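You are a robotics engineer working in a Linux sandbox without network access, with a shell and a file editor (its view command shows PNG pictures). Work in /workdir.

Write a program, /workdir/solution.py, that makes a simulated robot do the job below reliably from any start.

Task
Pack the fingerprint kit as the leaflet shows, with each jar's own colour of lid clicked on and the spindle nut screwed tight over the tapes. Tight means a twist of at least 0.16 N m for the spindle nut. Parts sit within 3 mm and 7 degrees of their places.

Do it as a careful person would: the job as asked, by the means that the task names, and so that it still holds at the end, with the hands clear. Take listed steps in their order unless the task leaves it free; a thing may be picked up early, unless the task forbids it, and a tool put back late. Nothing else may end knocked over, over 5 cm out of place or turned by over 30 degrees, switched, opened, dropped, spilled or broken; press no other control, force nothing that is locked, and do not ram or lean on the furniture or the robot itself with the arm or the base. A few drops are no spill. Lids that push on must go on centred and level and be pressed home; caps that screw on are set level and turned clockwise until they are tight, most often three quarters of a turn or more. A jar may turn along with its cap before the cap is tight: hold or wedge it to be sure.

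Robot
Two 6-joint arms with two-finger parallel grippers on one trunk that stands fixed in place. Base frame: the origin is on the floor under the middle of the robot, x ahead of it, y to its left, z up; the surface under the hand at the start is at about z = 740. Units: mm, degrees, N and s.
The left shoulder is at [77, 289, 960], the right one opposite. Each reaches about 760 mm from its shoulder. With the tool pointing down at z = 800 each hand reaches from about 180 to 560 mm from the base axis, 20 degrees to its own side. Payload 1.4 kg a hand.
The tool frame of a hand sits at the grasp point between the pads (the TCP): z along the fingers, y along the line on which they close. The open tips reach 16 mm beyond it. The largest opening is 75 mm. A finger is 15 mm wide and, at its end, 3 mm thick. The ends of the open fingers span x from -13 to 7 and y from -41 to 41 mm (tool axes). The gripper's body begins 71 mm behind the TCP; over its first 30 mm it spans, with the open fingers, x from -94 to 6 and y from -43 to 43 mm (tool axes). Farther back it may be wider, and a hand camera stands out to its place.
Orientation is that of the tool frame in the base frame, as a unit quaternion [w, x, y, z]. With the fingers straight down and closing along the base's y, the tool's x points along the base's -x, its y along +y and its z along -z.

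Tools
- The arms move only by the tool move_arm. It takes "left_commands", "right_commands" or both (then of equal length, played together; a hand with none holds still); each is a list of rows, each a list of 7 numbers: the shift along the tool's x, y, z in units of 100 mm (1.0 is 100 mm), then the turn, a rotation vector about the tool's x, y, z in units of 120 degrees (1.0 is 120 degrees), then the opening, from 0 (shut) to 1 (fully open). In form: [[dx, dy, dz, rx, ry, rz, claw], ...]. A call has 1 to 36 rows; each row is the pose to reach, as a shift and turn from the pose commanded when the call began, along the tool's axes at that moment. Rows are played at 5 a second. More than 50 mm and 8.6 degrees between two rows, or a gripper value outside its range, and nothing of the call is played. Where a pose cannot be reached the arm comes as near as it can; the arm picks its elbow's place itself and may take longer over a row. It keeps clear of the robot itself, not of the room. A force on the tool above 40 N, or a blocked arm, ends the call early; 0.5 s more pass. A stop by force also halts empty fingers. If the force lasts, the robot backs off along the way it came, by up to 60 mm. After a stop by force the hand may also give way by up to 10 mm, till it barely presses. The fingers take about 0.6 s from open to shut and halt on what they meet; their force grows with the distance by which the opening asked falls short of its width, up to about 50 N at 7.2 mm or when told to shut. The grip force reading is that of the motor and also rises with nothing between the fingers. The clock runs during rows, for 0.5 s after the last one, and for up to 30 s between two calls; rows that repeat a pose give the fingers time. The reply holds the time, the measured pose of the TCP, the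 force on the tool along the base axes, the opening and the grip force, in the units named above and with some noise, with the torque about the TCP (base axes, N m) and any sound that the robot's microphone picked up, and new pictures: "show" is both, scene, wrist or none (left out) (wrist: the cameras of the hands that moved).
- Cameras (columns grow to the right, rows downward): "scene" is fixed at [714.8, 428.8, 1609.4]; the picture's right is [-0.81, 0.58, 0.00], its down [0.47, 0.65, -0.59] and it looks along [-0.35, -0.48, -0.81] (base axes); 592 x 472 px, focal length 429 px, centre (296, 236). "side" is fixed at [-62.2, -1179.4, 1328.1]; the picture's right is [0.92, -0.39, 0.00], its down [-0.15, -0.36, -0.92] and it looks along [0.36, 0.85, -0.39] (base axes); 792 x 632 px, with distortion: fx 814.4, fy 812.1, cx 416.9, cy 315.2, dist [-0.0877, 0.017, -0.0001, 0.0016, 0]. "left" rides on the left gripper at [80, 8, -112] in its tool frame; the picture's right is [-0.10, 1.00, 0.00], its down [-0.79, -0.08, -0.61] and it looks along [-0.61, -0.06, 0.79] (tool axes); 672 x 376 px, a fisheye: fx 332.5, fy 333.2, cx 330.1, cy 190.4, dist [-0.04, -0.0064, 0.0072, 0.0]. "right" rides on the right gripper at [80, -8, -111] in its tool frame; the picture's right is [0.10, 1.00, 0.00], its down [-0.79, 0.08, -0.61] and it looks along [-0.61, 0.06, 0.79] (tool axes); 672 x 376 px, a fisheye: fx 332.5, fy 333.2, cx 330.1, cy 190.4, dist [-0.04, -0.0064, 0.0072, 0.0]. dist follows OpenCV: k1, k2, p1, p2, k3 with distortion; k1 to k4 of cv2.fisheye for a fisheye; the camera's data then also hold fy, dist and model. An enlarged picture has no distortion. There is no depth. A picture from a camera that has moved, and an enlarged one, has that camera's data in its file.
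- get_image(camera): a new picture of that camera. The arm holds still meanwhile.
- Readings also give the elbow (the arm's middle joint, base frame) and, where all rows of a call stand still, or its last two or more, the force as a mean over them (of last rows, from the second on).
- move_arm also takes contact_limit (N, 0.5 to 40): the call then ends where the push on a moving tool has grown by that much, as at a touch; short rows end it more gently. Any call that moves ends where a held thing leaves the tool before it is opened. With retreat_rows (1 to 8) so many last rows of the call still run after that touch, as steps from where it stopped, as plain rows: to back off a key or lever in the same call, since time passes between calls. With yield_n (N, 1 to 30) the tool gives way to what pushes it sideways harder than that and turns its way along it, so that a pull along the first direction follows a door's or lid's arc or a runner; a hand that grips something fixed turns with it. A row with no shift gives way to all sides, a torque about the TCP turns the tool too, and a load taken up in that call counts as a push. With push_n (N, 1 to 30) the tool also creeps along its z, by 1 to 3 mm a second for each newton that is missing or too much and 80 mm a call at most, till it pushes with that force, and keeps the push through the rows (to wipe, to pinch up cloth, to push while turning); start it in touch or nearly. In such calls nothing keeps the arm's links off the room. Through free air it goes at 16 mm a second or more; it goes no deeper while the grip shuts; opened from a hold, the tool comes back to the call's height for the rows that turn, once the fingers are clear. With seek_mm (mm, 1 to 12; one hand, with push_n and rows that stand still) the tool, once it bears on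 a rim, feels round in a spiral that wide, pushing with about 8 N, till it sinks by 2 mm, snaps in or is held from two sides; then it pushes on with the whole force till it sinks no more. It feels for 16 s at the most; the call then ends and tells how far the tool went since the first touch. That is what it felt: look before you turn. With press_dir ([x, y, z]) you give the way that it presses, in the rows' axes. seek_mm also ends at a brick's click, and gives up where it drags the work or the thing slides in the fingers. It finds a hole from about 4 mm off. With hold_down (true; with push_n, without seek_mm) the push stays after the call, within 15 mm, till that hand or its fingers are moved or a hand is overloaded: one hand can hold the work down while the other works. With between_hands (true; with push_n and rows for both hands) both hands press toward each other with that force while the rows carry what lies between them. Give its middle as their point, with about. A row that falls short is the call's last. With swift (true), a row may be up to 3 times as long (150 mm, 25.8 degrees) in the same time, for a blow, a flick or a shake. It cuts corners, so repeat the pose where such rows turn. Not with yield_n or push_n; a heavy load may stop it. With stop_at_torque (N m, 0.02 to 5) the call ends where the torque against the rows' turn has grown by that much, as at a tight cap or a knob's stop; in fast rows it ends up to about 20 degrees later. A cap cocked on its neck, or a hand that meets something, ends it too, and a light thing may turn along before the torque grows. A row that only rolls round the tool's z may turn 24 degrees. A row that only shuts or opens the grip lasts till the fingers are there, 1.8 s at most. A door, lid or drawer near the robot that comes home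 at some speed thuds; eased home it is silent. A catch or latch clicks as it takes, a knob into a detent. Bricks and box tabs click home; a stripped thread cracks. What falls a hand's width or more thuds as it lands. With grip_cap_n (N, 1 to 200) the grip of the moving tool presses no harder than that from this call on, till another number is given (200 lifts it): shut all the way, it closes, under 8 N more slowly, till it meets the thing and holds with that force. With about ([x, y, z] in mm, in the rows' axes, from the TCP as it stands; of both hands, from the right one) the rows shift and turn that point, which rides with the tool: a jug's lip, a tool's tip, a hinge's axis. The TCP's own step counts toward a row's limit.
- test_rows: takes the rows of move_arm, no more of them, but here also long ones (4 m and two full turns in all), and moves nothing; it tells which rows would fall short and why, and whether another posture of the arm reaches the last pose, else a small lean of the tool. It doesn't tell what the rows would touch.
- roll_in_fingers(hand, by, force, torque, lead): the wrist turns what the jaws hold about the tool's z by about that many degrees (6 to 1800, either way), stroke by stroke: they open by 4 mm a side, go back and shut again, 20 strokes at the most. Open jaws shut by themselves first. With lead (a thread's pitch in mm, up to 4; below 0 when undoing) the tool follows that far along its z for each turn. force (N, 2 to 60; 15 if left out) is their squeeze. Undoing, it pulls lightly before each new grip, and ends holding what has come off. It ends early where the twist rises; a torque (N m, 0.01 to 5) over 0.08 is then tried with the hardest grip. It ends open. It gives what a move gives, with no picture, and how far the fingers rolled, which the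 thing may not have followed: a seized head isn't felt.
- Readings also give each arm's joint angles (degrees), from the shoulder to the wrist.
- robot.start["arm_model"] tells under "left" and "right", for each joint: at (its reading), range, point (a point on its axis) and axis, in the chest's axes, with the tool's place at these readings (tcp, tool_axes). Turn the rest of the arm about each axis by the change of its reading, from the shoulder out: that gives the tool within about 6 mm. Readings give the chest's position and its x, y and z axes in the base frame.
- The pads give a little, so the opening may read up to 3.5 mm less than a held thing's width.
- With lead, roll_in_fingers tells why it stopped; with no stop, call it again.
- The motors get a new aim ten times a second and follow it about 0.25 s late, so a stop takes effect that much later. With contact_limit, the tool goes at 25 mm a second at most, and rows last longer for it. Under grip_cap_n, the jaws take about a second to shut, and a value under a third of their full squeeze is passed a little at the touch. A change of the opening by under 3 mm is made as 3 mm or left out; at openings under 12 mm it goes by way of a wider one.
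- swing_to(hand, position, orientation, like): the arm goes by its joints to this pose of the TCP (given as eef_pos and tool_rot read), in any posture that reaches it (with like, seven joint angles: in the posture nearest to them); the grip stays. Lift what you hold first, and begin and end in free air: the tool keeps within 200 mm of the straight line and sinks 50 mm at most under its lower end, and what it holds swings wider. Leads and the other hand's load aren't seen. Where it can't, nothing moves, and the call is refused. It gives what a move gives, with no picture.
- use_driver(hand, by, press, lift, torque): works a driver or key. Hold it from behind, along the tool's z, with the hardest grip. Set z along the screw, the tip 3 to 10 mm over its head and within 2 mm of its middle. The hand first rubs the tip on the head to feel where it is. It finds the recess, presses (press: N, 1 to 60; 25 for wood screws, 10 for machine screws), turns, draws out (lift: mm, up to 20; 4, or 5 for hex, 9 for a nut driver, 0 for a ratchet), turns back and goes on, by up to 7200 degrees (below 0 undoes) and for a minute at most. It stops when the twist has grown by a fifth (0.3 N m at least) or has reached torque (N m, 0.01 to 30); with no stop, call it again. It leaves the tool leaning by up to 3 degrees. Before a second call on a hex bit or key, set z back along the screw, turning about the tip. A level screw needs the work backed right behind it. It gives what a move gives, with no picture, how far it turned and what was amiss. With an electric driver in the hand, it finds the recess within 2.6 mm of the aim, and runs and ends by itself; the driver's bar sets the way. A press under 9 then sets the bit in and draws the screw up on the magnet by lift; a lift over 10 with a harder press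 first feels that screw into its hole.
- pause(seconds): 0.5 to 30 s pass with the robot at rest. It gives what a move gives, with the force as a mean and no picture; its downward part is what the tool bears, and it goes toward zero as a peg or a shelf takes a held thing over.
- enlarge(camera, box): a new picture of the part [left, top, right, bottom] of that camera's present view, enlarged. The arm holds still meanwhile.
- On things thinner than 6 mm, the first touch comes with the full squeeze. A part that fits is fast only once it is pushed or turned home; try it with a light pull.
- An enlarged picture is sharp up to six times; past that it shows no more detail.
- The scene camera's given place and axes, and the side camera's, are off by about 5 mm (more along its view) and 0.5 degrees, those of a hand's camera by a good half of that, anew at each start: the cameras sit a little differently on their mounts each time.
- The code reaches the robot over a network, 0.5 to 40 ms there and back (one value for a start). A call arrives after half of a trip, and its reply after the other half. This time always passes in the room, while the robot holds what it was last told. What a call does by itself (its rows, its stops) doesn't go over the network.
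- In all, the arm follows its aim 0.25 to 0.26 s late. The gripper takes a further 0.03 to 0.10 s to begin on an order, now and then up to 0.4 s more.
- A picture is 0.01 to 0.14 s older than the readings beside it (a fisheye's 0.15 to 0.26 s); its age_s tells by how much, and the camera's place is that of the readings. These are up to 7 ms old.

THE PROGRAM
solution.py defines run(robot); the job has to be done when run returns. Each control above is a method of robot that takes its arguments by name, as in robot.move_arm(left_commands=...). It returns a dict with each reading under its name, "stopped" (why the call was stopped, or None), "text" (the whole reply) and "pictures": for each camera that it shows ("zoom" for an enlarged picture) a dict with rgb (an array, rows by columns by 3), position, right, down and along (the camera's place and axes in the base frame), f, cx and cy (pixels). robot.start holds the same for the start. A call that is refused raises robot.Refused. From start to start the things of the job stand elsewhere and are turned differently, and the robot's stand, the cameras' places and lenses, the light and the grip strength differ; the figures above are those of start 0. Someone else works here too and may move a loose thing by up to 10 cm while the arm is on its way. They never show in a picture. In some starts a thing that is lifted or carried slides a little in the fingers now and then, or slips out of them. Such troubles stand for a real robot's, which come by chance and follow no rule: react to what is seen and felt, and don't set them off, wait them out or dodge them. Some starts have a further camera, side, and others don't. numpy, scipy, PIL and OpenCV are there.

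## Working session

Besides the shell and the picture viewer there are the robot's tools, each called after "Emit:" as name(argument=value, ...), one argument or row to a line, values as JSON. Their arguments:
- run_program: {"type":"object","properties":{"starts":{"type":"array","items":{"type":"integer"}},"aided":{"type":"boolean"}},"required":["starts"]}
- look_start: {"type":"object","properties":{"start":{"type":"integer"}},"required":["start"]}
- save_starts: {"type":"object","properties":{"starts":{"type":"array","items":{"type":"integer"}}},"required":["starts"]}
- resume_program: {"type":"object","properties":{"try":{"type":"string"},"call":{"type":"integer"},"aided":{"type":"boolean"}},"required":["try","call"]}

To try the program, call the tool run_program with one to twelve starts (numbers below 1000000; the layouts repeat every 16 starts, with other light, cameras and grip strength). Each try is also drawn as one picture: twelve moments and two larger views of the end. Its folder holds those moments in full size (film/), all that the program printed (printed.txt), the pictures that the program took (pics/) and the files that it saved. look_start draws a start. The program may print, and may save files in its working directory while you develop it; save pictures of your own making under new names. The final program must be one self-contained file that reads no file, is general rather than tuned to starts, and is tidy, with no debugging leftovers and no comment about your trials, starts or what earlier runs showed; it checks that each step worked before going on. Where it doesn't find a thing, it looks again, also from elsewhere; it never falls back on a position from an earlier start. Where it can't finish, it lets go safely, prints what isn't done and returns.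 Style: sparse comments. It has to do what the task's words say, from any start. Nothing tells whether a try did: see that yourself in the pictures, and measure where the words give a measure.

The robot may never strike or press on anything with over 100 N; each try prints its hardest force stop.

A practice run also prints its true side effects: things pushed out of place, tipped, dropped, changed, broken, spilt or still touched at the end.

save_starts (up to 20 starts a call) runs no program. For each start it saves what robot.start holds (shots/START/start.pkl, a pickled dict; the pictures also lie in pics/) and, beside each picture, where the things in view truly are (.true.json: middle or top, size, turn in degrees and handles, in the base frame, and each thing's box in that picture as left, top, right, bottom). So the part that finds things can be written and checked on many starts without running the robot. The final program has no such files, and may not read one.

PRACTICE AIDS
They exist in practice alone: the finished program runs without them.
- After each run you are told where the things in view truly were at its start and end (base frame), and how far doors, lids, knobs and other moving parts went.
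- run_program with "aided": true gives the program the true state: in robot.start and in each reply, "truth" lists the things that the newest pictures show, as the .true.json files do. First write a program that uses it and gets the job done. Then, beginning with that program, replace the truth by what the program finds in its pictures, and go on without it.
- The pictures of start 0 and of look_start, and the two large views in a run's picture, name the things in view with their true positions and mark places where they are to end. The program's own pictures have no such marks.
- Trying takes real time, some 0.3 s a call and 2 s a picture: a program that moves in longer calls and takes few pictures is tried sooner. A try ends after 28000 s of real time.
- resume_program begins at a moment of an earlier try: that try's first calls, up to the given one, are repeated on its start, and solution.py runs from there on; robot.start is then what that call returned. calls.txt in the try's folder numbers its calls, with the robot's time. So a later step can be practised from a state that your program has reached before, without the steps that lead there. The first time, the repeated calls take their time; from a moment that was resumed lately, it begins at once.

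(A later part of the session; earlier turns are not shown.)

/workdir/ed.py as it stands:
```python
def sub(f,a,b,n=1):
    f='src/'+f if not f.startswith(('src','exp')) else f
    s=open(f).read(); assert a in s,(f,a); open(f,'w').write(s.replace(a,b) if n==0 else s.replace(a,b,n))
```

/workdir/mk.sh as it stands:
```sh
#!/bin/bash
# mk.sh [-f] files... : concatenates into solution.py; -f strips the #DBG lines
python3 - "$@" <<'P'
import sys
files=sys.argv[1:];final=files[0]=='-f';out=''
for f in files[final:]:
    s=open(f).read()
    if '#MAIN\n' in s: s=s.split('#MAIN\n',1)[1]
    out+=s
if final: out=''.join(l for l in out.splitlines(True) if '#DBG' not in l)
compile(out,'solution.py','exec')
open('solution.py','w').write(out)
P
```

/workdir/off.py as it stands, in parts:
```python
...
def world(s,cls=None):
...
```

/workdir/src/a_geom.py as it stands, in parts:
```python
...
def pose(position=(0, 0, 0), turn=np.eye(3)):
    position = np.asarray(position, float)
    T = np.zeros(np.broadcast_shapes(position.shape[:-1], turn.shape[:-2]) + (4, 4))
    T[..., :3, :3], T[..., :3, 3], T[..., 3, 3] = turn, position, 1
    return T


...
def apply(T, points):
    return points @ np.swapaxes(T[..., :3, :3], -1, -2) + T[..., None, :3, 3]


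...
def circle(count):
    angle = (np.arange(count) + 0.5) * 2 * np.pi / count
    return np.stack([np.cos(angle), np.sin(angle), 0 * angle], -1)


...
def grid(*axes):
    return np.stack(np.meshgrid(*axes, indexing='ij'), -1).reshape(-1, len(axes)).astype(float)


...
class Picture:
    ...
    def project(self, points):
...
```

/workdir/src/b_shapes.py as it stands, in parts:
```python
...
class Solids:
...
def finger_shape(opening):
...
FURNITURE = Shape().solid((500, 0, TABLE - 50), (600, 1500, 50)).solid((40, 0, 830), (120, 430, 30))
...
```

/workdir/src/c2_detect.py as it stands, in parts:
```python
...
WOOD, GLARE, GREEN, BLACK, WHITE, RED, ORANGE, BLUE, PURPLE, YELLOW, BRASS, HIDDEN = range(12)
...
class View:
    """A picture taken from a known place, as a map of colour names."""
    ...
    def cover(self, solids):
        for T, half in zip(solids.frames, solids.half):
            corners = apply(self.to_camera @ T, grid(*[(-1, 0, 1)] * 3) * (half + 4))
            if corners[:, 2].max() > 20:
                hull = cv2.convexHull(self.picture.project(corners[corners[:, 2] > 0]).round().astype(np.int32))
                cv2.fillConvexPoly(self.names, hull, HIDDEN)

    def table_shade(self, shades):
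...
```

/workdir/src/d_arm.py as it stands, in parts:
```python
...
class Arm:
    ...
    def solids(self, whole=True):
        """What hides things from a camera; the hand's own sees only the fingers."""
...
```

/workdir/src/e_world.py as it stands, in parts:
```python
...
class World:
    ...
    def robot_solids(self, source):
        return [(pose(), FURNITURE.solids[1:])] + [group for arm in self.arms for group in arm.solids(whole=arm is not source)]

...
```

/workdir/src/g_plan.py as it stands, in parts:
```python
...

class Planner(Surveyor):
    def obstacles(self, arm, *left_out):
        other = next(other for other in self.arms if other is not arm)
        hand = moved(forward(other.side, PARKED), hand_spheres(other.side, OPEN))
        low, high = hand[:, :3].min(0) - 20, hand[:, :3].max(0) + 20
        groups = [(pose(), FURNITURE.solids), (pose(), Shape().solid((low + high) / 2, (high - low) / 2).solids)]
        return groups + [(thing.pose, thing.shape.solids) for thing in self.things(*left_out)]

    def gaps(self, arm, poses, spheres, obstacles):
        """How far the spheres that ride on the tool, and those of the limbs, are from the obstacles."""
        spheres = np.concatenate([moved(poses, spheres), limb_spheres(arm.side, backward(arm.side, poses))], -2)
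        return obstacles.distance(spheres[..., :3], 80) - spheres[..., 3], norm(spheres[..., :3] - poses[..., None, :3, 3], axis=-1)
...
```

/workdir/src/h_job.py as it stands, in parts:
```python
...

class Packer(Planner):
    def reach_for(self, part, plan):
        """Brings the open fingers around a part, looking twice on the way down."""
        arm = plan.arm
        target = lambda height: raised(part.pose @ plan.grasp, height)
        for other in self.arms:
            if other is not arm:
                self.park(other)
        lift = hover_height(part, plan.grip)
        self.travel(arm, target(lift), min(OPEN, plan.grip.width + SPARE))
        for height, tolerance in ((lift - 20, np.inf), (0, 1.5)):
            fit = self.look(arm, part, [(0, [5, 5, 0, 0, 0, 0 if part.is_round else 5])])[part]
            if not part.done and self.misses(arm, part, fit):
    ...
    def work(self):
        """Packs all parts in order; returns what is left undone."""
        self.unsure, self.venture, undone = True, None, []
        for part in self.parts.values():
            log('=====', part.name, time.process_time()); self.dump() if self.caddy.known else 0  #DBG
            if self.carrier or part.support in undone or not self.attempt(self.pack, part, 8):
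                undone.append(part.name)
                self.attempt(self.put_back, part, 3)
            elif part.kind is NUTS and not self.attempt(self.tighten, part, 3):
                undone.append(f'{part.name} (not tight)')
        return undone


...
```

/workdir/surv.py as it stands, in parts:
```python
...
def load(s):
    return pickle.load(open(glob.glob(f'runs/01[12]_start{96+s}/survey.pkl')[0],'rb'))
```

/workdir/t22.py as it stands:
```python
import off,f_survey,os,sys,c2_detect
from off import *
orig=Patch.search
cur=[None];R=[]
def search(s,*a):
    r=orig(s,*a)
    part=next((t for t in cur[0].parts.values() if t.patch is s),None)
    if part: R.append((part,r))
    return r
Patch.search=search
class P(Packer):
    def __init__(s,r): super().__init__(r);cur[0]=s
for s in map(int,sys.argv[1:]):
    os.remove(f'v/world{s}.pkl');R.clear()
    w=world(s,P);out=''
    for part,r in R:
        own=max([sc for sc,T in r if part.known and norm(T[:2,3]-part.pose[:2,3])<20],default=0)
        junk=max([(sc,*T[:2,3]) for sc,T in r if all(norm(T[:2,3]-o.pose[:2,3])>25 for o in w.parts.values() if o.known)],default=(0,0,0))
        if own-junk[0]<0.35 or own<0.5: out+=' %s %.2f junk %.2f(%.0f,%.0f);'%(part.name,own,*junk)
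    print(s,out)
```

```bash
cd /workdir && cat off.py; ls shots | head -30; ls runs | tail -20; cat ed.py
```

```text
import sys,os
from surv import *
from h_job import *
import a_geom,time
class R:
    def __init__(s,n): s.start=pickle.load(open(f'shots/{n}/start.pkl','rb'))
class Cam:
    def __init__(s,v):s.T=v['T'];s.name=v['src']
    def camera(s,x,p):return s.T+0*x[...,:1,None]
World.save=lambda *a:0
import e_world,f_survey,g_plan,h_job
for m in (e_world,f_survey,g_plan,h_job): m.log=lambda *a:0
def world(s,cls=None):
    w=(cls or Packer)(R(s));d=load(s);t=d['truth'][0]
    w.caddy.put(pose([*t['centre'][:2],DECK])@spin(Z,t['yaw']),[.1]*6)
    for a in w.arms:a.q=PARKED.copy()
    f=f'v/world{s}.pkl'
    if not os.path.exists(f):
        V=[View(Picture(v['data']),v['T'],Solids([(pose(),FURNITURE.solids[1:]),(v['tool'],finger_shape(v['width']).solids)] if v['tool'] is not None else w.robot_solids(None))) for v in d['views'] if v['tag']!='start']
        w.find_all(V,[(Cam(v),Picture(v['data'])) for v in d['views'] if v['src'] in('scene','side')]);pickle.dump(({t.name:t.pose for t in w.things()},w.tabletop),open(f,'wb'))
    P,w.tabletop=pickle.load(open(f,'rb'))
    for t in [*w.parts.values(),*w.racks,w.leaflet]:
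        if t.name in P:t.put(P[t.name],[.1]*6)
        else: print('missing',t.name)
    key={'jar':'jar','lid':'lid','cards':'card','box':'ink','tape':'tape','torch':'torch','loupe':'loupe','brush':'brush','wand':'wand'}
    for p in w.parts.values():
        if p.known and p.name not in('red lid','spindle nut'):
            k=p.name.split()[-1];e=min(norm(np.array(t['centre'][:2])-p.pose[:2,3]) for t in d['truth'] if key[k] in t['name'] and (k!='jar' or 'lid' not in t['name']))
            if e>7: print(s,'BAD',p.name,e)
    return w
if __name__=='__main__':
  for s in map(int,sys.argv[1:]):
    w=world(s);t0=time.time();line=''
    for p in w.parts.values():
        line+=' '+''.join(x[0] if i==0 and ' ' in p.name else x[:3] for i,x in enumerate(p.name.split()))+':'
        try:
          for k in range(3):
            pl=w.plan(p);line+='%s%.0f/%.0f'%(pl.arm.name[0].upper(),np.degrees(np.arcsin(-pl.grasp[2,0])),pl.cost)
            if pl.site is None:break
            p.put(pl.site,[.1]*6);line+='>'
        except Failure as e: line+='FAIL'
        p.put(w.caddy.pose@p.seat,[.1]*6)
    print(s,line,'%.0fs'%(time.time()-t0))
0
1
10
1000
11
12
123456
13
14
15
16
17
18
19
2
20
21
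22
23
24
25
26
27
28
29
3
30
31
4
5
032_start117
032_start118
032_start119
033_start118
034_start118
035_start112
035_start116
035_start117
036_start119
037_start13
038_start115
039_start115
040_start120
040_start121
040_start122
040_start123
040_start124
040_start125
040_start126
040_start127
def sub(f,a,b,n=1):
    f='src/'+f if not f.startswith(('src','exp')) else f
    s=open(f).read(); assert a in s,(f,a); open(f,'w').write(s.replace(a,b) if n==0 else s.replace(a,b,n))
```

```bash
cd /workdir && cat > t23.py <<'E'
import off,sys,os
from off import *
s=int(sys.argv[1])
w=world(s)
d=load(s)
for t in d['truth']: print(t['name'],np.round(t['centre'],0))
for p in w.parts.values(): print(p.name,p.pose[:3,3].round(0))
ims=[]
for v in d['views']:
    if v['tag']=='start':continue
    V=View(Picture(v['data']),v['T'],Solids([(pose(),FURNITURE.solids[1:]),(v['tool'],finger_shape(v['width']).solids)] if v['tool'] is not None else w.robot_solids(None)))
    im=v['data']['rgb'][:,:,::-1].copy()
    m=V.names==HIDDEN
    im[m]=im[m]//2+np.array([100,0,100],np.uint8)
    for n in sys.argv[2:]:
        p=w.parts[n]
        u=V.picture.project(apply(V.to_camera,p.pose[None,:3,3]+[0,0,20]))[0]
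        cv2.circle(im,(int(u[0]),int(u[1])),14,(0,255,0),1)
    ims.append(cv2.resize(im,(448,300)))
while len(ims)%4: ims.append(ims[0]*0)
cv2.imwrite('v/m.png',np.vstack([np.hstack(ims[i:i+4]) for i in range(0,len(ims),4)]))
E
python3 t23.py 6 'black jar' 'upper tape'
```

```text
6 BAD black jar 19.31653364924444
6 BAD upper tape 10.606601717798213
kit caddy [379. -19. 788.]
powder jar [192. 162. 763.]
powder jar [284. 269. 763.]
powder jar [394. 439. 763.]
powder brush [376. 334. 813.]
powder brush [369. 230. 813.]
magnetic wand [372. 282. 797.]
card pack [ 467. -299.  781.]
card pack [ 443. -341.  781.]
ink box [ 492. -258.  781.]
ultraviolet torch [ 306. -456.  783.]
brass loupe [ 524. -111.  762.]
lifting tape roll [ 229. -155.  752.]
lifting tape roll [ 203. -259.  752.]
jar lid [204. 299. 747.]
jar lid [534. 183. 747.]
black jar [190. 181. 740.]
white jar [284. 272. 740.]
red jar [393. 443. 740.]
black lid [202. 297. 740.]
white lid [536. 185. 740.]
red lid [210. -49. 740.]
white cards [ 466. -297.  748.]
black cards [ 444. -345.  748.]
ink box [ 490. -256.  748.]
lower tape [ 198. -260.  740.]
upper tape [ 236. -148.  740.]
spindle nut [ 319. -323.  740.]
torch [ 303. -458.  740.]
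loupe [ 522. -110.  740.]
outer brush [369. 231. 746.]
inner brush [375. 336. 746.]
wand [374. 284. 746.]
```

View /workdir/v/m.png

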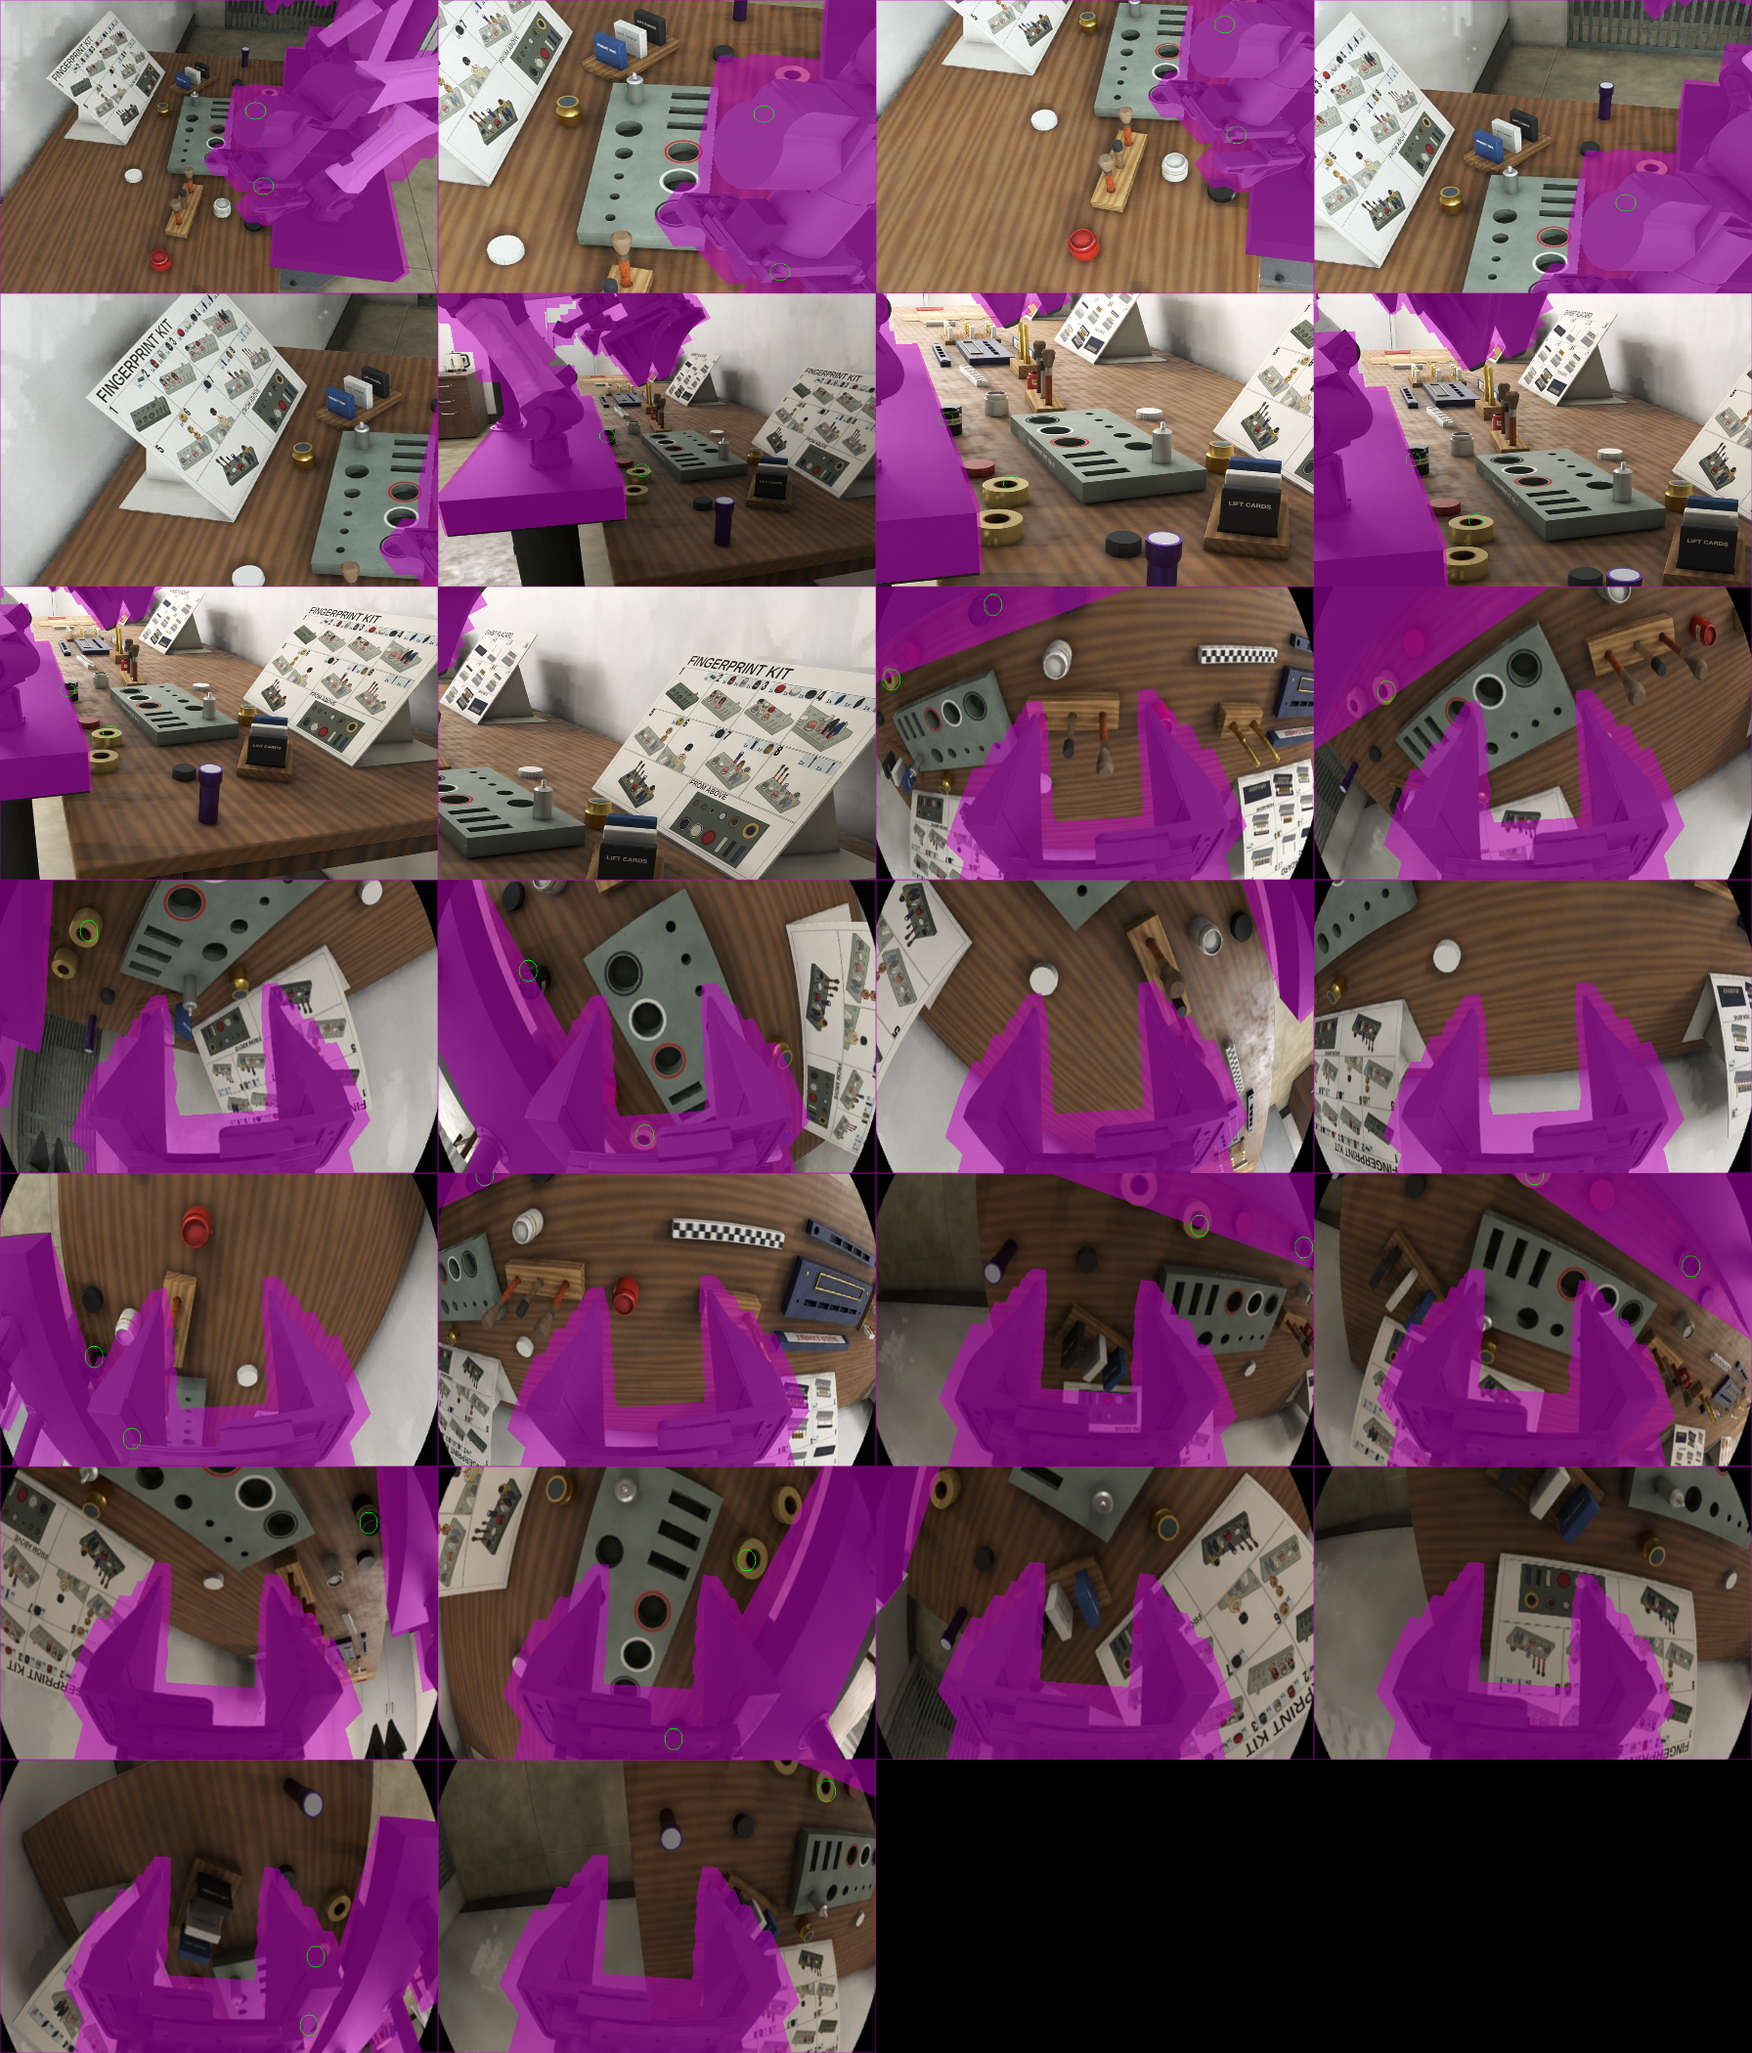

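```bash
cd /workdir && python3 - <<'E'
from ed import sub
sub('c2_detect.py','''            corners = apply(self.to_camera @ T, grid(*[(-1, 0, 1)] * 3) * (half + 4))
            if corners[:, 2].max() > 20:
                hull = cv2.convexHull(self.picture.project(corners[corners[:, 2] > 0]).round().astype(np.int32))
                cv2.fillConvexPoly(self.names, hull, HIDDEN)
''','''            cuts = np.linspace(-1, 1, int(half[1] / 50) + 2)
            for span in zip(cuts, cuts[1:]):
                corners = apply(self.to_camera @ T, grid((-1, 0, 1), span, (-1, 0, 1)) * (half + 4))
                if corners[:, 2].max() > 20:
                    hull = cv2.convexHull(self.picture.project(corners[corners[:, 2] > 0]).round().astype(np.int32))
                    cv2.fillConvexPoly(self.names, hull, HIDDEN)
''')
E
(python3 t22.py 0 1 2 3 4 5 6 7 > v/a.txt & python3 t22.py 8 9 10 11 12 13 14 15 > v/b.txt; wait); cat v/a.txt v/b.txt; python3 t23.py 6 'black jar' 'upper tape' > /dev/null; python3 -c "
import cv2;i=cv2.imread('v/m.png');cv2.imwrite('v/m.png',i[600:1800])"
```

```text
0 
1  wand 0.61 junk 0.29(637,220); white cards 0.62 junk 0.35(776,-174);
2  white jar 0.47 junk 0.39(385,581); white lid 0.69 junk 0.50(389,506); white cards 0.54 junk 0.19(533,-215);
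3  white jar 0.60 junk 0.40(282,578); white lid 0.67 junk 0.44(290,500); ink box 0.69 junk 0.37(343,-280); lower tape 0.47 junk 0.00(0,0); white cards 0.43 junk 0.11(403,-239);
4  loupe 0.46 junk 0.17(457,612);
5  white jar 0.51 junk 0.28(385,579); loupe 0.48 junk 0.13(340,-64); wand 0.53 junk 0.25(572,226);
6  white jar 0.46 junk 0.40(274,538); white lid 0.71 junk 0.40(284,591); ink box 0.59 junk 0.33(479,-234); lower tape 0.44 junk 0.00(0,0); upper tape 0.33 junk 0.00(0,0); loupe 0.65 junk 0.31(221,-183); white cards 0.47 junk 0.13(431,-154); black cards 0.76 junk 0.51(453,-323);
7  loupe 0.51 junk 0.18(458,563); black cards 0.73 junk 0.43(453,-401);
8  white jar 0.57 junk 0.37(287,583); white lid 0.72 junk 0.42(288,584);
9  white jar 0.69 junk 0.44(386,535);
10  black lid 0.59 junk 0.25(428,-530);
11 
12  white jar 0.63 junk 0.39(383,441); white lid 0.81 junk 0.49(380,440); loupe 0.56 junk 0.24(523,503);
13  loupe 0.54 junk 0.39(390,-181);
14  white lid 0.82 junk 0.47(335,489); loupe 0.60 junk 0.33(468,607);
15  lower tape 0.49 junk 0.00(0,0); loupe 0.55 junk 0.21(419,569);
```

View /workdir/v/m.png

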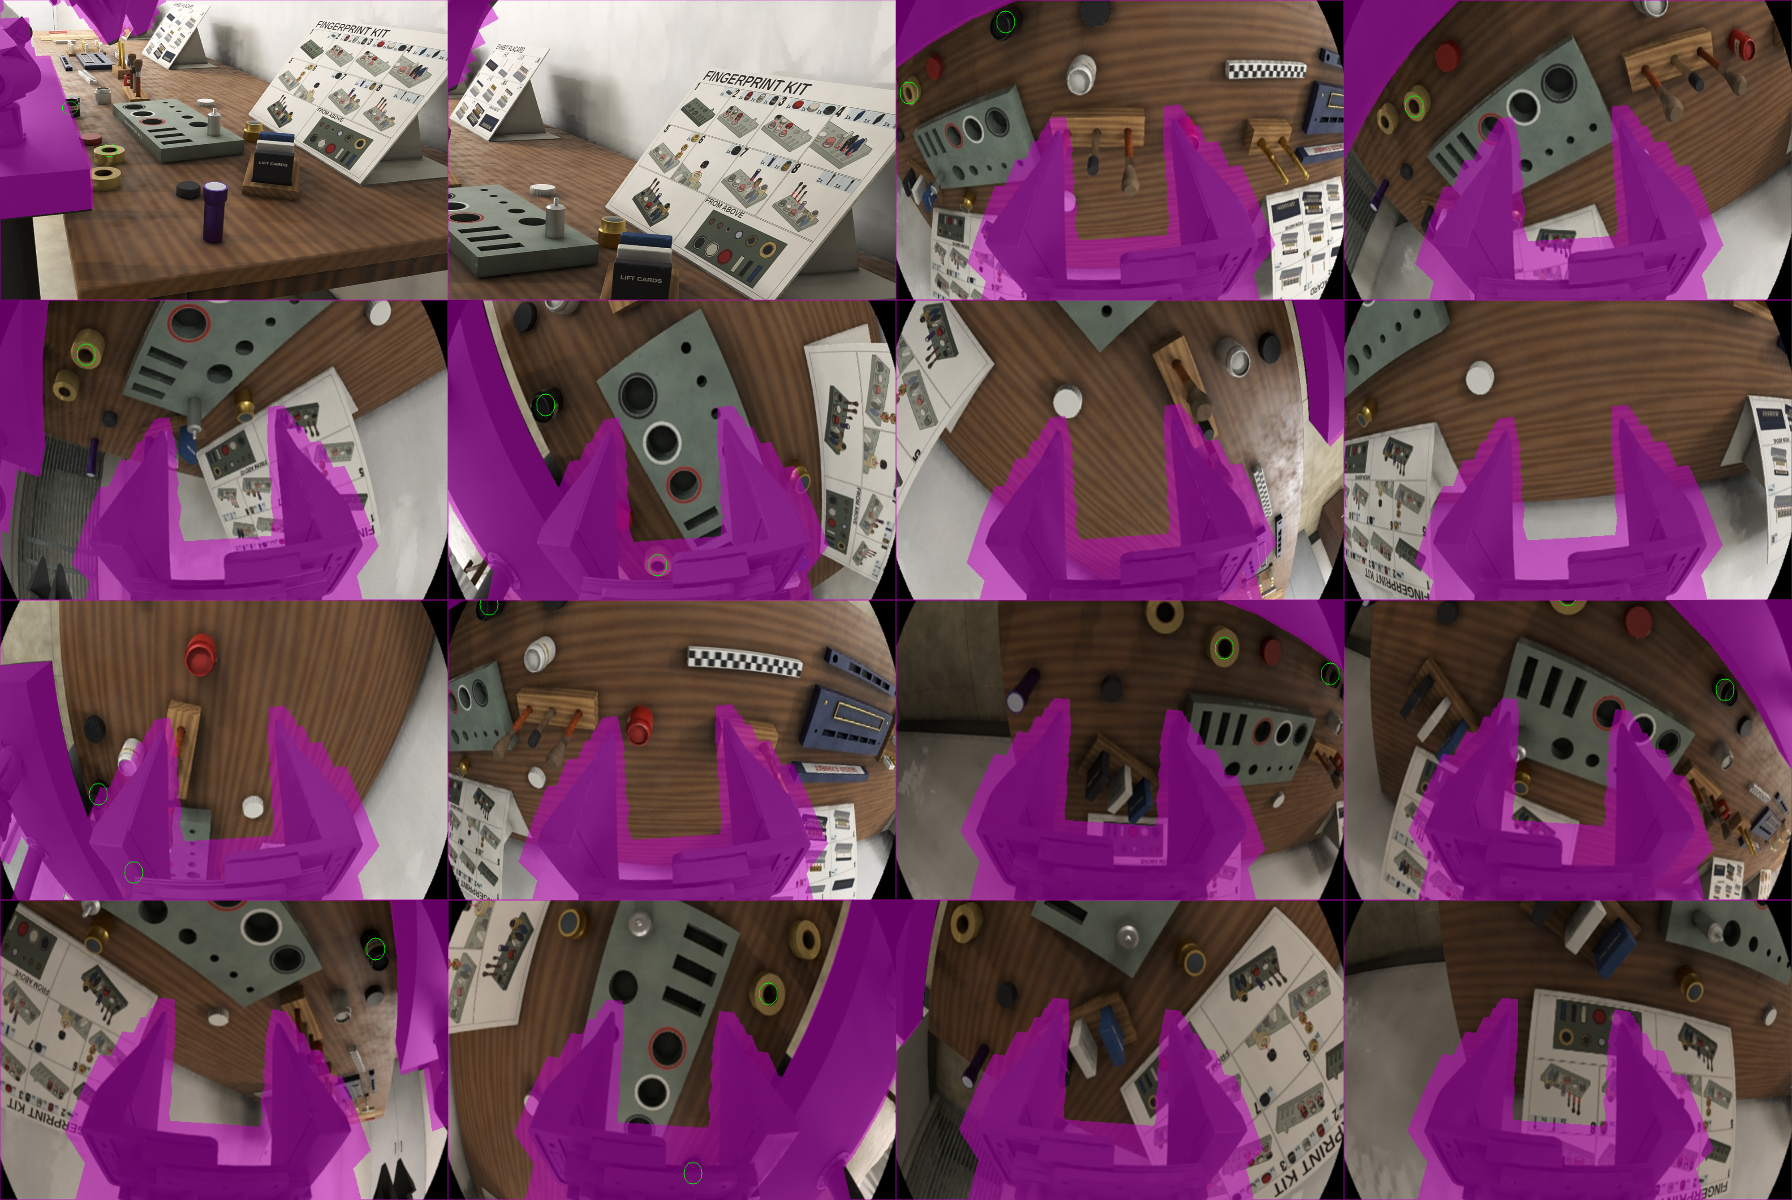

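```bash
cd /workdir && python3 - <<'E'
from ed import sub
sub('g_plan.py','''class Planner(Surveyor):
    def obstacles''','''class Planner(Surveyor):
    venture = None  # the arm that travelled last, and its goal

    def obstacles''')
sub('h_job.py','''class Packer(Planner):
    def reach_for''','''class Packer(Planner):
    unsure = True  # whether the table has to be looked over before the next step
    way, setbacks = None, 0  # the plan for the part in hand, and how often it was tried

    def reach_for''')
sub('h_job.py',"self.unsure, self.venture, undone = True, None, []","undone = []")
E
./mk.sh src/[a-h]*.py && cp -r src old/src_041
```

```text
(no output)
```

Emit:
run_program(
  starts=[128,129,130,131,132,133,134,135],
)

```text
start 128: the program ran to its end; ended at 1089 s after 581 calls; force stops 0; side effects: none; picture: runs/041_start128/film.png
truly, at the start (base frame, mm): kit caddy middle [383.0, -36.0, 788.0], turned 5.0 degrees; powder jar middle [244.0, 143.0, 763.0], turned -52.0 degrees; powder jar middle [378.0, 354.0, 763.0], turned -165.0 degrees; powder jar middle [554.0, 276.0, 763.0], turned 99.0 degrees; powder brush middle [454.0, 245.0, 813.0], turned -94.0 degrees; powder brush middle [447.0, 141.0, 813.0], turned -94.0 degrees; magnetic wand middle [451.0, 193.0, 797.0], turned -94.0 degrees; card pack middle [407.0, -379.0, 781.0], turned -120.0 degrees; card pack middle [383.0, -421.0, 781.0], turned -120.0 degrees; ink box middle [431.0, -337.0, 781.0], turned -120.0 degrees; ultraviolet torch middle [553.0, -347.0, 783.0], turned 137.0 degrees; brass loupe middle [547.0, -223.0, 762.0], turned -136.0 degrees; lifting tape roll middle [271.0, -316.0, 752.0], turned 0.0 degrees; lifting tape roll middle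 [232.0, -424.0, 752.0], turned -110.0 degrees; jar lid middle [370.0, 265.0, 747.0], turned 87.0 degrees; jar lid middle [360.0, 162.0, 747.0], turned -32.0 degrees
truly, at the end (base frame, mm): kit caddy middle [383.0, -36.0, 788.0], turned 5.0 degrees; powder jar middle [262.0, -88.0, 775.0], turned -131.0 degrees; powder jar middle [326.0, -81.0, 775.0], turned -154.0 degrees; powder jar middle [392.0, -75.0, 775.0], turned 62.0 degrees; powder brush middle [281.0, -4.0, 819.0], turned -133.0 degrees; powder brush middle [239.0, -7.0, 819.0], turned -83.0 degrees; magnetic wand middle [322.0, 1.0, 803.0], turned -124.0 degrees; card pack middle [452.0, -70.0, 785.0], turned -175.0 degrees; card pack middle [489.0, -66.0, 785.0], turned -174.0 degrees; ink box middle [527.0, -61.0, 785.0], turned -174.0 degrees; ultraviolet torch middle [373.0, 6.0, 795.0], turned -85.0 degrees; brass loupe middle [431.0, 11.0, 774.0], turned -131.0 degrees; lifting tape roll middle [502.0, 16.0, 810.0], turned 142.0 degrees; lifting tape roll middle [504.0, 15.0, 786.0], turned 76.0 degrees; jar lid middle [262.0, -88.0, 796.0], turned -22.0 degrees; jar lid middle [326.0, -81.0, 796.0], turned -45.0 degrees
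The kit is packed.

start 129: the program ran to its end; ended at 1170 s after 650 calls; force stops 0; side effects: none; picture: runs/041_start129/film.png
truly, at the start (base frame, mm): kit caddy middle [486.0, 30.0, 788.0], turned -174.0 degrees; powder jar middle [376.0, 467.0, 763.0], turned 107.0 degrees; powder jar middle [467.0, 210.0, 763.0], turned 123.0 degrees; powder jar middle [324.0, 242.0, 763.0], turned -171.0 degrees; powder brush middle [546.0, 406.0, 813.0], turned -94.0 degrees; powder brush middle [539.0, 302.0, 813.0], turned -94.0 degrees; magnetic wand middle [542.0, 354.0, 797.0], turned -94.0 degrees; card pack middle [633.0, -242.0, 781.0], turned -86.0 degrees; card pack middle [636.0, -290.0, 781.0], turned -86.0 degrees; ink box middle [630.0, -194.0, 781.0], turned -86.0 degrees; ultraviolet torch middle [445.0, -322.0, 783.0], turned 72.0 degrees; brass loupe middle [473.0, -153.0, 762.0], turned -148.0 degrees; lifting tape roll middle [517.0, -280.0, 752.0], turned 11.0 degrees; lifting tape roll middle [295.0, -235.0, 752.0], turned 72.0 degrees; jar lid middle [700.0, 295.0, 747.0], turned 161.0 degrees; jar lid middle [405.0, 326.0, 747.0], turned 49.0 degrees
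truly, at the end (base frame, mm): kit caddy middle [484.0, 32.0, 788.0], turned -175.0 degrees; powder jar middle [606.0, 83.0, 775.0], turned 46.0 degrees; powder jar middle [540.0, 78.0, 775.0], turned 20.0 degrees; powder jar middle [476.0, 71.0, 775.0], turned 91.0 degrees; powder brush middle [586.0, -1.0, 819.0], turned -136.0 degrees; powder brush middle [628.0, 3.0, 819.0], turned -102.0 degrees; magnetic wand middle [543.0, -5.0, 803.0], turned -125.0 degrees; card pack middle [415.0, 66.0, 785.0], turned 5.0 degrees; card pack middle [377.0, 62.0, 785.0], turned 6.0 degrees; ink box middle [339.0, 58.0, 785.0], turned 5.0 degrees; ultraviolet torch middle [493.0, -10.0, 795.0], turned -176.0 degrees; brass loupe middle [435.0, -16.0, 774.0], turned -167.0 degrees; lifting tape roll middle [363.0, -19.0, 786.0], turned 16.0 degrees; lifting tape roll middle [363.0, -19.0, 810.0], turned 69.0 degrees; jar lid middle [606.0, 83.0, 796.0], turned 131.0 degrees; jar lid middle [540.0, 78.0, 796.0], turned 13.0 degrees
upper tape: it is not where it was seen
outer brush: it is not where it was seen
The kit is packed.

start 130: the program ran to its end; ended at 1335 s after 710 calls; force stops 0; side effects: none; picture: runs/041_start130/film.png
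truly, at the start (base frame, mm): kit caddy middle [481.0, -86.0, 788.0], turned -87.0 degrees; powder jar middle [310.0, -34.0, 763.0], turned -91.0 degrees; powder jar middle [380.0, 157.0, 763.0], turned 69.0 degrees; powder jar middle [332.0, 50.0, 763.0], turned -22.0 degrees; powder brush middle [573.0, 254.0, 813.0], turned -109.0 degrees; powder brush middle [538.0, 156.0, 813.0], turned -109.0 degrees; magnetic wand middle [556.0, 205.0, 797.0], turned -109.0 degrees; card pack middle [551.0, -418.0, 781.0], turned -88.0 degrees; card pack middle [553.0, -466.0, 781.0], turned -88.0 degrees; ink box middle [550.0, -370.0, 781.0], turned -88.0 degrees; ultraviolet torch middle [547.0, -546.0, 783.0], turned -129.0 degrees; brass loupe middle [322.0, -279.0, 762.0], turned -85.0 degrees; lifting tape roll middle [661.0, -351.0, 752.0], turned 177.0 degrees; lifting tape roll middle [452.0, -401.0, 752.0], turned 12.0 degrees; jar lid middle [629.0, 52.0, 747.0], turned -69.0 degrees; jar lid middle [295.0, 241.0, 747.0], turned -149.0 degrees
truly, at the end (base frame, mm): kit caddy middle [481.0, -86.0, 788.0], turned -87.0 degrees; powder jar middle [435.0, 36.0, 775.0], turned -41.0 degrees; powder jar middle [437.0, -29.0, 775.0], turned -47.0 degrees; powder jar middle [441.0, -93.0, 775.0], turned -43.0 degrees; powder brush middle [518.0, 15.0, 819.0], turned -118.0 degrees; powder brush middle [516.0, 56.0, 819.0], turned -124.0 degrees; magnetic wand middle [520.0, -28.0, 803.0], turned -88.0 degrees; card pack middle [445.0, -154.0, 785.0], turned 93.0 degrees; card pack middle [448.0, -191.0, 785.0], turned 93.0 degrees; ink box middle [449.0, -231.0, 785.0], turned -87.0 degrees; ultraviolet torch middle [522.0, -79.0, 795.0], turned -78.0 degrees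; brass loupe middle [527.0, -137.0, 774.0], turned 9.0 degrees; lifting tape roll middle [528.0, -210.0, 786.0], turned -173.0 degrees; lifting tape roll middle [527.0, -209.0, 810.0], turned 33.0 degrees; jar lid middle [435.0, 36.0, 796.0], turned -126.0 degrees; jar lid middle [437.0, -29.0, 796.0], turned 136.0 degrees
black lid: the hand does not get to its place
white lid: it is not where it was seen
white cards: the fingers did not close on it
The kit is packed.

start 131: the program ran to its end; ended at 1269 s after 657 calls; force stops 0; side effects: none; picture: runs/041_start131/film.png
truly, at the start (base frame, mm): kit caddy middle [361.0, -88.0, 788.0], turned -88.0 degrees; powder jar middle [317.0, 145.0, 763.0], turned 95.0 degrees; powder jar middle [225.0, 144.0, 763.0], turned 168.0 degrees; powder jar middle [329.0, 274.0, 763.0], turned 127.0 degrees; powder brush middle [460.0, 253.0, 813.0], turned -92.0 degrees; powder brush middle [457.0, 149.0, 813.0], turned -92.0 degrees; magnetic wand middle [458.0, 201.0, 797.0], turned -92.0 degrees; card pack middle [348.0, -355.0, 781.0], turned -96.0 degrees; card pack middle [343.0, -403.0, 781.0], turned -96.0 degrees; ink box middle [353.0, -307.0, 781.0], turned -96.0 degrees; ultraviolet torch middle [470.0, -303.0, 783.0], turned -88.0 degrees; brass loupe middle [196.0, -23.0, 762.0], turned 154.0 degrees; lifting tape roll middle [522.0, -390.0, 752.0], turned -91.0 degrees; lifting tape roll middle [312.0, -502.0, 752.0], turned -42.0 degrees; jar lid middle [533.0, 164.0, 747.0], turned 110.0 degrees; jar lid middle [471.0, 365.0, 747.0], turned 15.0 degrees
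truly, at the end (base frame, mm): kit caddy middle [361.0, -88.0, 788.0], turned -88.0 degrees; powder jar middle [316.0, 36.0, 775.0], turned 79.0 degrees; powder jar middle [319.0, -29.0, 775.0], turned 176.0 degrees; powder jar middle [322.0, -93.0, 775.0], turned 147.0 degrees; powder brush middle [402.0, 53.0, 819.0], turned -120.0 degrees; powder brush middle [400.0, 12.0, 819.0], turned -113.0 degrees; magnetic wand middle [401.0, -31.0, 803.0], turned 97.0 degrees; card pack middle [323.0, -156.0, 785.0], turned 92.0 degrees; card pack middle [325.0, -194.0, 785.0], turned 92.0 degrees; ink box middle [326.0, -231.0, 785.0], turned -88.0 degrees; ultraviolet torch middle [403.0, -81.0, 795.0], turned -62.0 degrees; brass loupe middle [405.0, -139.0, 774.0], turned -118.0 degrees; lifting tape roll middle [405.0, -211.0, 810.0], turned 2.0 degrees; lifting tape roll middle [406.0, -211.0, 786.0], turned 20.0 degrees; jar lid middle [316.0, 36.0, 796.0], turned -19.0 degrees; jar lid middle [319.0, -29.0, 796.0], turned -25.0 degrees
loupe: it is not where it was seen
loupe: it is not where it was seen
loupe: it is not where it was seen
The kit is packed.

start 132: the program ran to its end; ended at 1144 s after 601 calls; force stops 0; side effects: none; picture: runs/041_start132/film.png
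truly, at the start (base frame, mm): kit caddy middle [445.0, -44.0, 788.0], turned 98.0 degrees; powder jar middle [249.0, -54.0, 763.0], turned -11.0 degrees; powder jar middle [338.0, 281.0, 763.0], turned -1.0 degrees; powder jar middle [375.0, 360.0, 763.0], turned 139.0 degrees; powder brush middle [488.0, 291.0, 813.0], turned -97.0 degrees; powder brush middle [474.0, 188.0, 813.0], turned -97.0 degrees; magnetic wand middle [481.0, 240.0, 797.0], turned -97.0 degrees; card pack middle [474.0, -322.0, 781.0], turned -79.0 degrees; card pack middle [483.0, -369.0, 781.0], turned -79.0 degrees; ink box middle [465.0, -274.0, 781.0], turned -79.0 degrees; ultraviolet torch middle [321.0, -390.0, 783.0], turned 47.0 degrees; brass loupe middle [257.0, -428.0, 762.0], turned -51.0 degrees; lifting tape roll middle [274.0, -233.0, 752.0], turned 83.0 degrees; lifting tape roll middle [440.0, -457.0, 752.0], turned -123.0 degrees; jar lid middle [281.0, 24.0, 747.0], turned 48.0 degrees; jar lid middle [622.0, 404.0, 747.0], turned 101.0 degrees
truly, at the end (base frame, mm): kit caddy middle [445.0, -44.0, 788.0], turned 98.0 degrees; powder jar middle [502.0, -163.0, 775.0], turned 26.0 degrees; powder jar middle [494.0, -99.0, 775.0], turned -109.0 degrees; powder jar middle [485.0, -34.0, 775.0], turned -28.0 degrees; powder brush middle [422.0, -189.0, 819.0], turned -150.0 degrees; powder brush middle [417.0, -147.0, 819.0], turned -137.0 degrees; magnetic wand middle [412.0, -105.0, 803.0], turned -167.0 degrees; card pack middle [476.0, 26.0, 785.0], turned -82.0 degrees; card pack middle [470.0, 63.0, 785.0], turned 98.0 degrees; ink box middle [467.0, 101.0, 785.0], turned 98.0 degrees; ultraviolet torch middle [404.0, -54.0, 795.0], turned 144.0 degrees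; brass loupe middle [396.0, 3.0, 774.0], turned 95.0 degrees; lifting tape roll middle [388.0, 74.0, 786.0], turned 72.0 degrees; lifting tape roll middle [390.0, 73.0, 810.0], turned -67.0 degrees; jar lid middle [502.0, -163.0, 796.0], turned 7.0 degrees; jar lid middle [494.0, -99.0, 796.0], turned 48.0 degrees
white jar: it is not where it was seen
The kit is packed.

start 133: the program ran to its end; ended at 1384 s after 802 calls; force stops 0; side effects: none; picture: runs/041_start133/film.png
truly, at the start (base frame, mm): kit caddy middle [553.0, 1.0, 788.0], turned 90.0 degrees; powder jar middle [371.0, 307.0, 763.0], turned -6.0 degrees; powder jar middle [336.0, 464.0, 763.0], turned 40.0 degrees; powder jar middle [699.0, 342.0, 763.0], turned 39.0 degrees; powder brush middle [507.0, 330.0, 813.0], turned -121.0 degrees; powder brush middle [453.0, 242.0, 813.0], turned -121.0 degrees; magnetic wand middle [480.0, 286.0, 797.0], turned -121.0 degrees; card pack middle [523.0, -340.0, 781.0], turned -83.0 degrees; card pack middle [529.0, -387.0, 781.0], turned -83.0 degrees; ink box middle [517.0, -292.0, 781.0], turned -83.0 degrees; ultraviolet torch middle [598.0, -213.0, 783.0], turned 41.0 degrees; brass loupe middle [388.0, -370.0, 762.0], turned -27.0 degrees; lifting tape roll middle [351.0, -44.0, 752.0], turned -6.0 degrees; lifting tape roll middle [417.0, -258.0, 752.0], turned 94.0 degrees; jar lid middle [610.0, 356.0, 747.0], turned -153.0 degrees; jar lid middle [308.0, 236.0, 747.0], turned 135.0 degrees
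truly, at the end (base frame, mm): kit caddy middle [553.0, 1.0, 788.0], turned 90.0 degrees; powder jar middle [593.0, -123.0, 775.0], turned -48.0 degrees; powder jar middle [593.0, -59.0, 775.0], turned -8.0 degrees; powder jar middle [594.0, 6.0, 775.0], turned 8.0 degrees; powder brush middle [511.0, -139.0, 819.0], turned 172.0 degrees; powder brush middle [511.0, -97.0, 819.0], turned -165.0 degrees; magnetic wand middle [510.0, -54.0, 803.0], turned -170.0 degrees; card pack middle [593.0, 67.0, 785.0], turned 89.0 degrees; card pack middle [593.0, 105.0, 785.0], turned 89.0 degrees; ink box middle [592.0, 144.0, 785.0], turned 90.0 degrees; ultraviolet torch middle [510.0, -4.0, 795.0], turned 61.0 degrees; brass loupe middle [510.0, 55.0, 774.0], turned 63.0 degrees; lifting tape roll middle [513.0, 126.0, 810.0], turned 18.0 degrees; lifting tape roll middle [514.0, 126.0, 786.0], turned 124.0 degrees; jar lid middle [593.0, -123.0, 796.0], turned -166.0 degrees; jar lid middle [593.0, -59.0, 796.0], turned 99.0 degrees
white cards: its place is out of reach
white cards: its place is out of reach
outer brush: it is not where it was seen
The kit is packed.

start 134: the program ran to its end; ended at 1275 s after 725 calls; force stops 0; side effects: none; picture: runs/041_start134/film.png
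truly, at the start (base frame, mm): kit caddy middle [379.0, -19.0, 788.0], turned -86.0 degrees; powder jar middle [192.0, 162.0, 763.0], turned 1.0 degrees; powder jar middle [284.0, 269.0, 763.0], turned 175.0 degrees; powder jar middle [394.0, 439.0, 763.0], turned 25.0 degrees; powder brush middle [376.0, 334.0, 813.0], turned -94.0 degrees; powder brush middle [369.0, 230.0, 813.0], turned -94.0 degrees; magnetic wand middle [372.0, 282.0, 797.0], turned -94.0 degrees; card pack middle [467.0, -299.0, 781.0], turned -120.0 degrees; card pack middle [443.0, -341.0, 781.0], turned -120.0 degrees; ink box middle [492.0, -258.0, 781.0], turned -120.0 degrees; ultraviolet torch middle [306.0, -456.0, 783.0], turned 93.0 degrees; brass loupe middle [524.0, -111.0, 762.0], turned 70.0 degrees; lifting tape roll middle [229.0, -155.0, 752.0], turned -93.0 degrees; lifting tape roll middle [203.0, -259.0, 752.0], turned 31.0 degrees; jar lid middle [204.0, 299.0, 747.0], turned 15.0 degrees; jar lid middle [534.0, 183.0, 747.0], turned -10.0 degrees
truly, at the end (base frame, mm): kit caddy middle [379.0, -19.0, 788.0], turned -86.0 degrees; powder jar middle [329.0, 102.0, 775.0], turned -52.0 degrees; powder jar middle [335.0, 38.0, 775.0], turned -163.0 degrees; powder jar middle [339.0, -28.0, 775.0], turned -79.0 degrees; powder brush middle [414.0, 82.0, 819.0], turned -146.0 degrees; powder brush middle [412.0, 124.0, 819.0], turned -113.0 degrees; magnetic wand middle [418.0, 40.0, 803.0], turned -180.0 degrees; card pack middle [345.0, -87.0, 785.0], turned -85.0 degrees; card pack middle [348.0, -126.0, 785.0], turned -86.0 degrees; ink box middle [351.0, -164.0, 785.0], turned -86.0 degrees; ultraviolet torch middle [420.0, -11.0, 795.0], turned 97.0 degrees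; brass loupe middle [425.0, -69.0, 774.0], turned 134.0 degrees; lifting tape roll middle [429.0, -141.0, 810.0], turned -11.0 degrees; lifting tape roll middle [429.0, -141.0, 786.0], turned 60.0 degrees; jar lid middle [329.0, 102.0, 796.0], turned 7.0 degrees; jar lid middle [335.0, 38.0, 796.0], turned 42.0 degrees
black jar: it is not where it was seen
black lid: the arm was stopped on its way
black lid: the way there is blocked
black lid: the way there is blocked
lower tape: the arm was stopped on its way
lower tape: the arm was stopped on its way
lower tape: the arm was stopped on its way
The kit is packed.

start 135: the program ran to its end; ended at 1130 s after 657 calls; force stops 0; side effects: none; picture: runs/041_start135/film.png
truly, at the start (base frame, mm): kit caddy middle [375.0, -84.0, 788.0], turned 97.0 degrees; powder jar middle [631.0, 214.0, 763.0], turned 151.0 degrees; powder jar middle [571.0, 30.0, 763.0], turned 86.0 degrees; powder jar middle [357.0, 137.0, 763.0], turned 109.0 degrees; powder brush middle [446.0, 255.0, 813.0], turned -87.0 degrees; powder brush middle [452.0, 151.0, 813.0], turned -87.0 degrees; magnetic wand middle [449.0, 203.0, 797.0], turned -87.0 degrees; card pack middle [487.0, -380.0, 781.0], turned -110.0 degrees; card pack middle [471.0, -425.0, 781.0], turned -110.0 degrees; ink box middle [503.0, -334.0, 781.0], turned -110.0 degrees; ultraviolet torch middle [608.0, -523.0, 783.0], turned 38.0 degrees; brass loupe middle [430.0, -515.0, 762.0], turned 173.0 degrees; lifting tape roll middle [353.0, -359.0, 752.0], turned -94.0 degrees; lifting tape roll middle [255.0, -321.0, 752.0], turned 133.0 degrees; jar lid middle [252.0, 152.0, 747.0], turned -136.0 degrees; jar lid middle [312.0, 370.0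, 747.0], turned 52.0 degrees
truly, at the end (base frame, mm): kit caddy middle [375.0, -84.0, 788.0], turned 97.0 degrees; powder jar middle [429.0, -204.0, 775.0], turned 110.0 degrees; powder jar middle [423.0, -140.0, 775.0], turned 62.0 degrees; powder jar middle [414.0, -75.0, 775.0], turned -5.0 degrees; powder brush middle [350.0, -229.0, 819.0], turned -134.0 degrees; powder brush middle [345.0, -187.0, 819.0], turned -122.0 degrees; magnetic wand middle [340.0, -144.0, 803.0], turned -146.0 degrees; card pack middle [407.0, -14.0, 785.0], turned -83.0 degrees; card pack middle [402.0, 24.0, 785.0], turned -83.0 degrees; ink box middle [398.0, 61.0, 785.0], turned -83.0 degrees; ultraviolet torch middle [333.0, -94.0, 795.0], turned 95.0 degrees; brass loupe middle [327.0, -37.0, 774.0], turned -72.0 degrees; lifting tape roll middle [321.0, 34.0, 786.0], turned 20.0 degrees; lifting tape roll middle [321.0, 35.0, 810.0], turned -130.0 degrees; jar lid middle [429.0, -204.0, 796.0], turned -100.0 degrees; jar lid middle [423.0, -140.0, 796.0], turned -32.0 degrees
The kit is packed.
```

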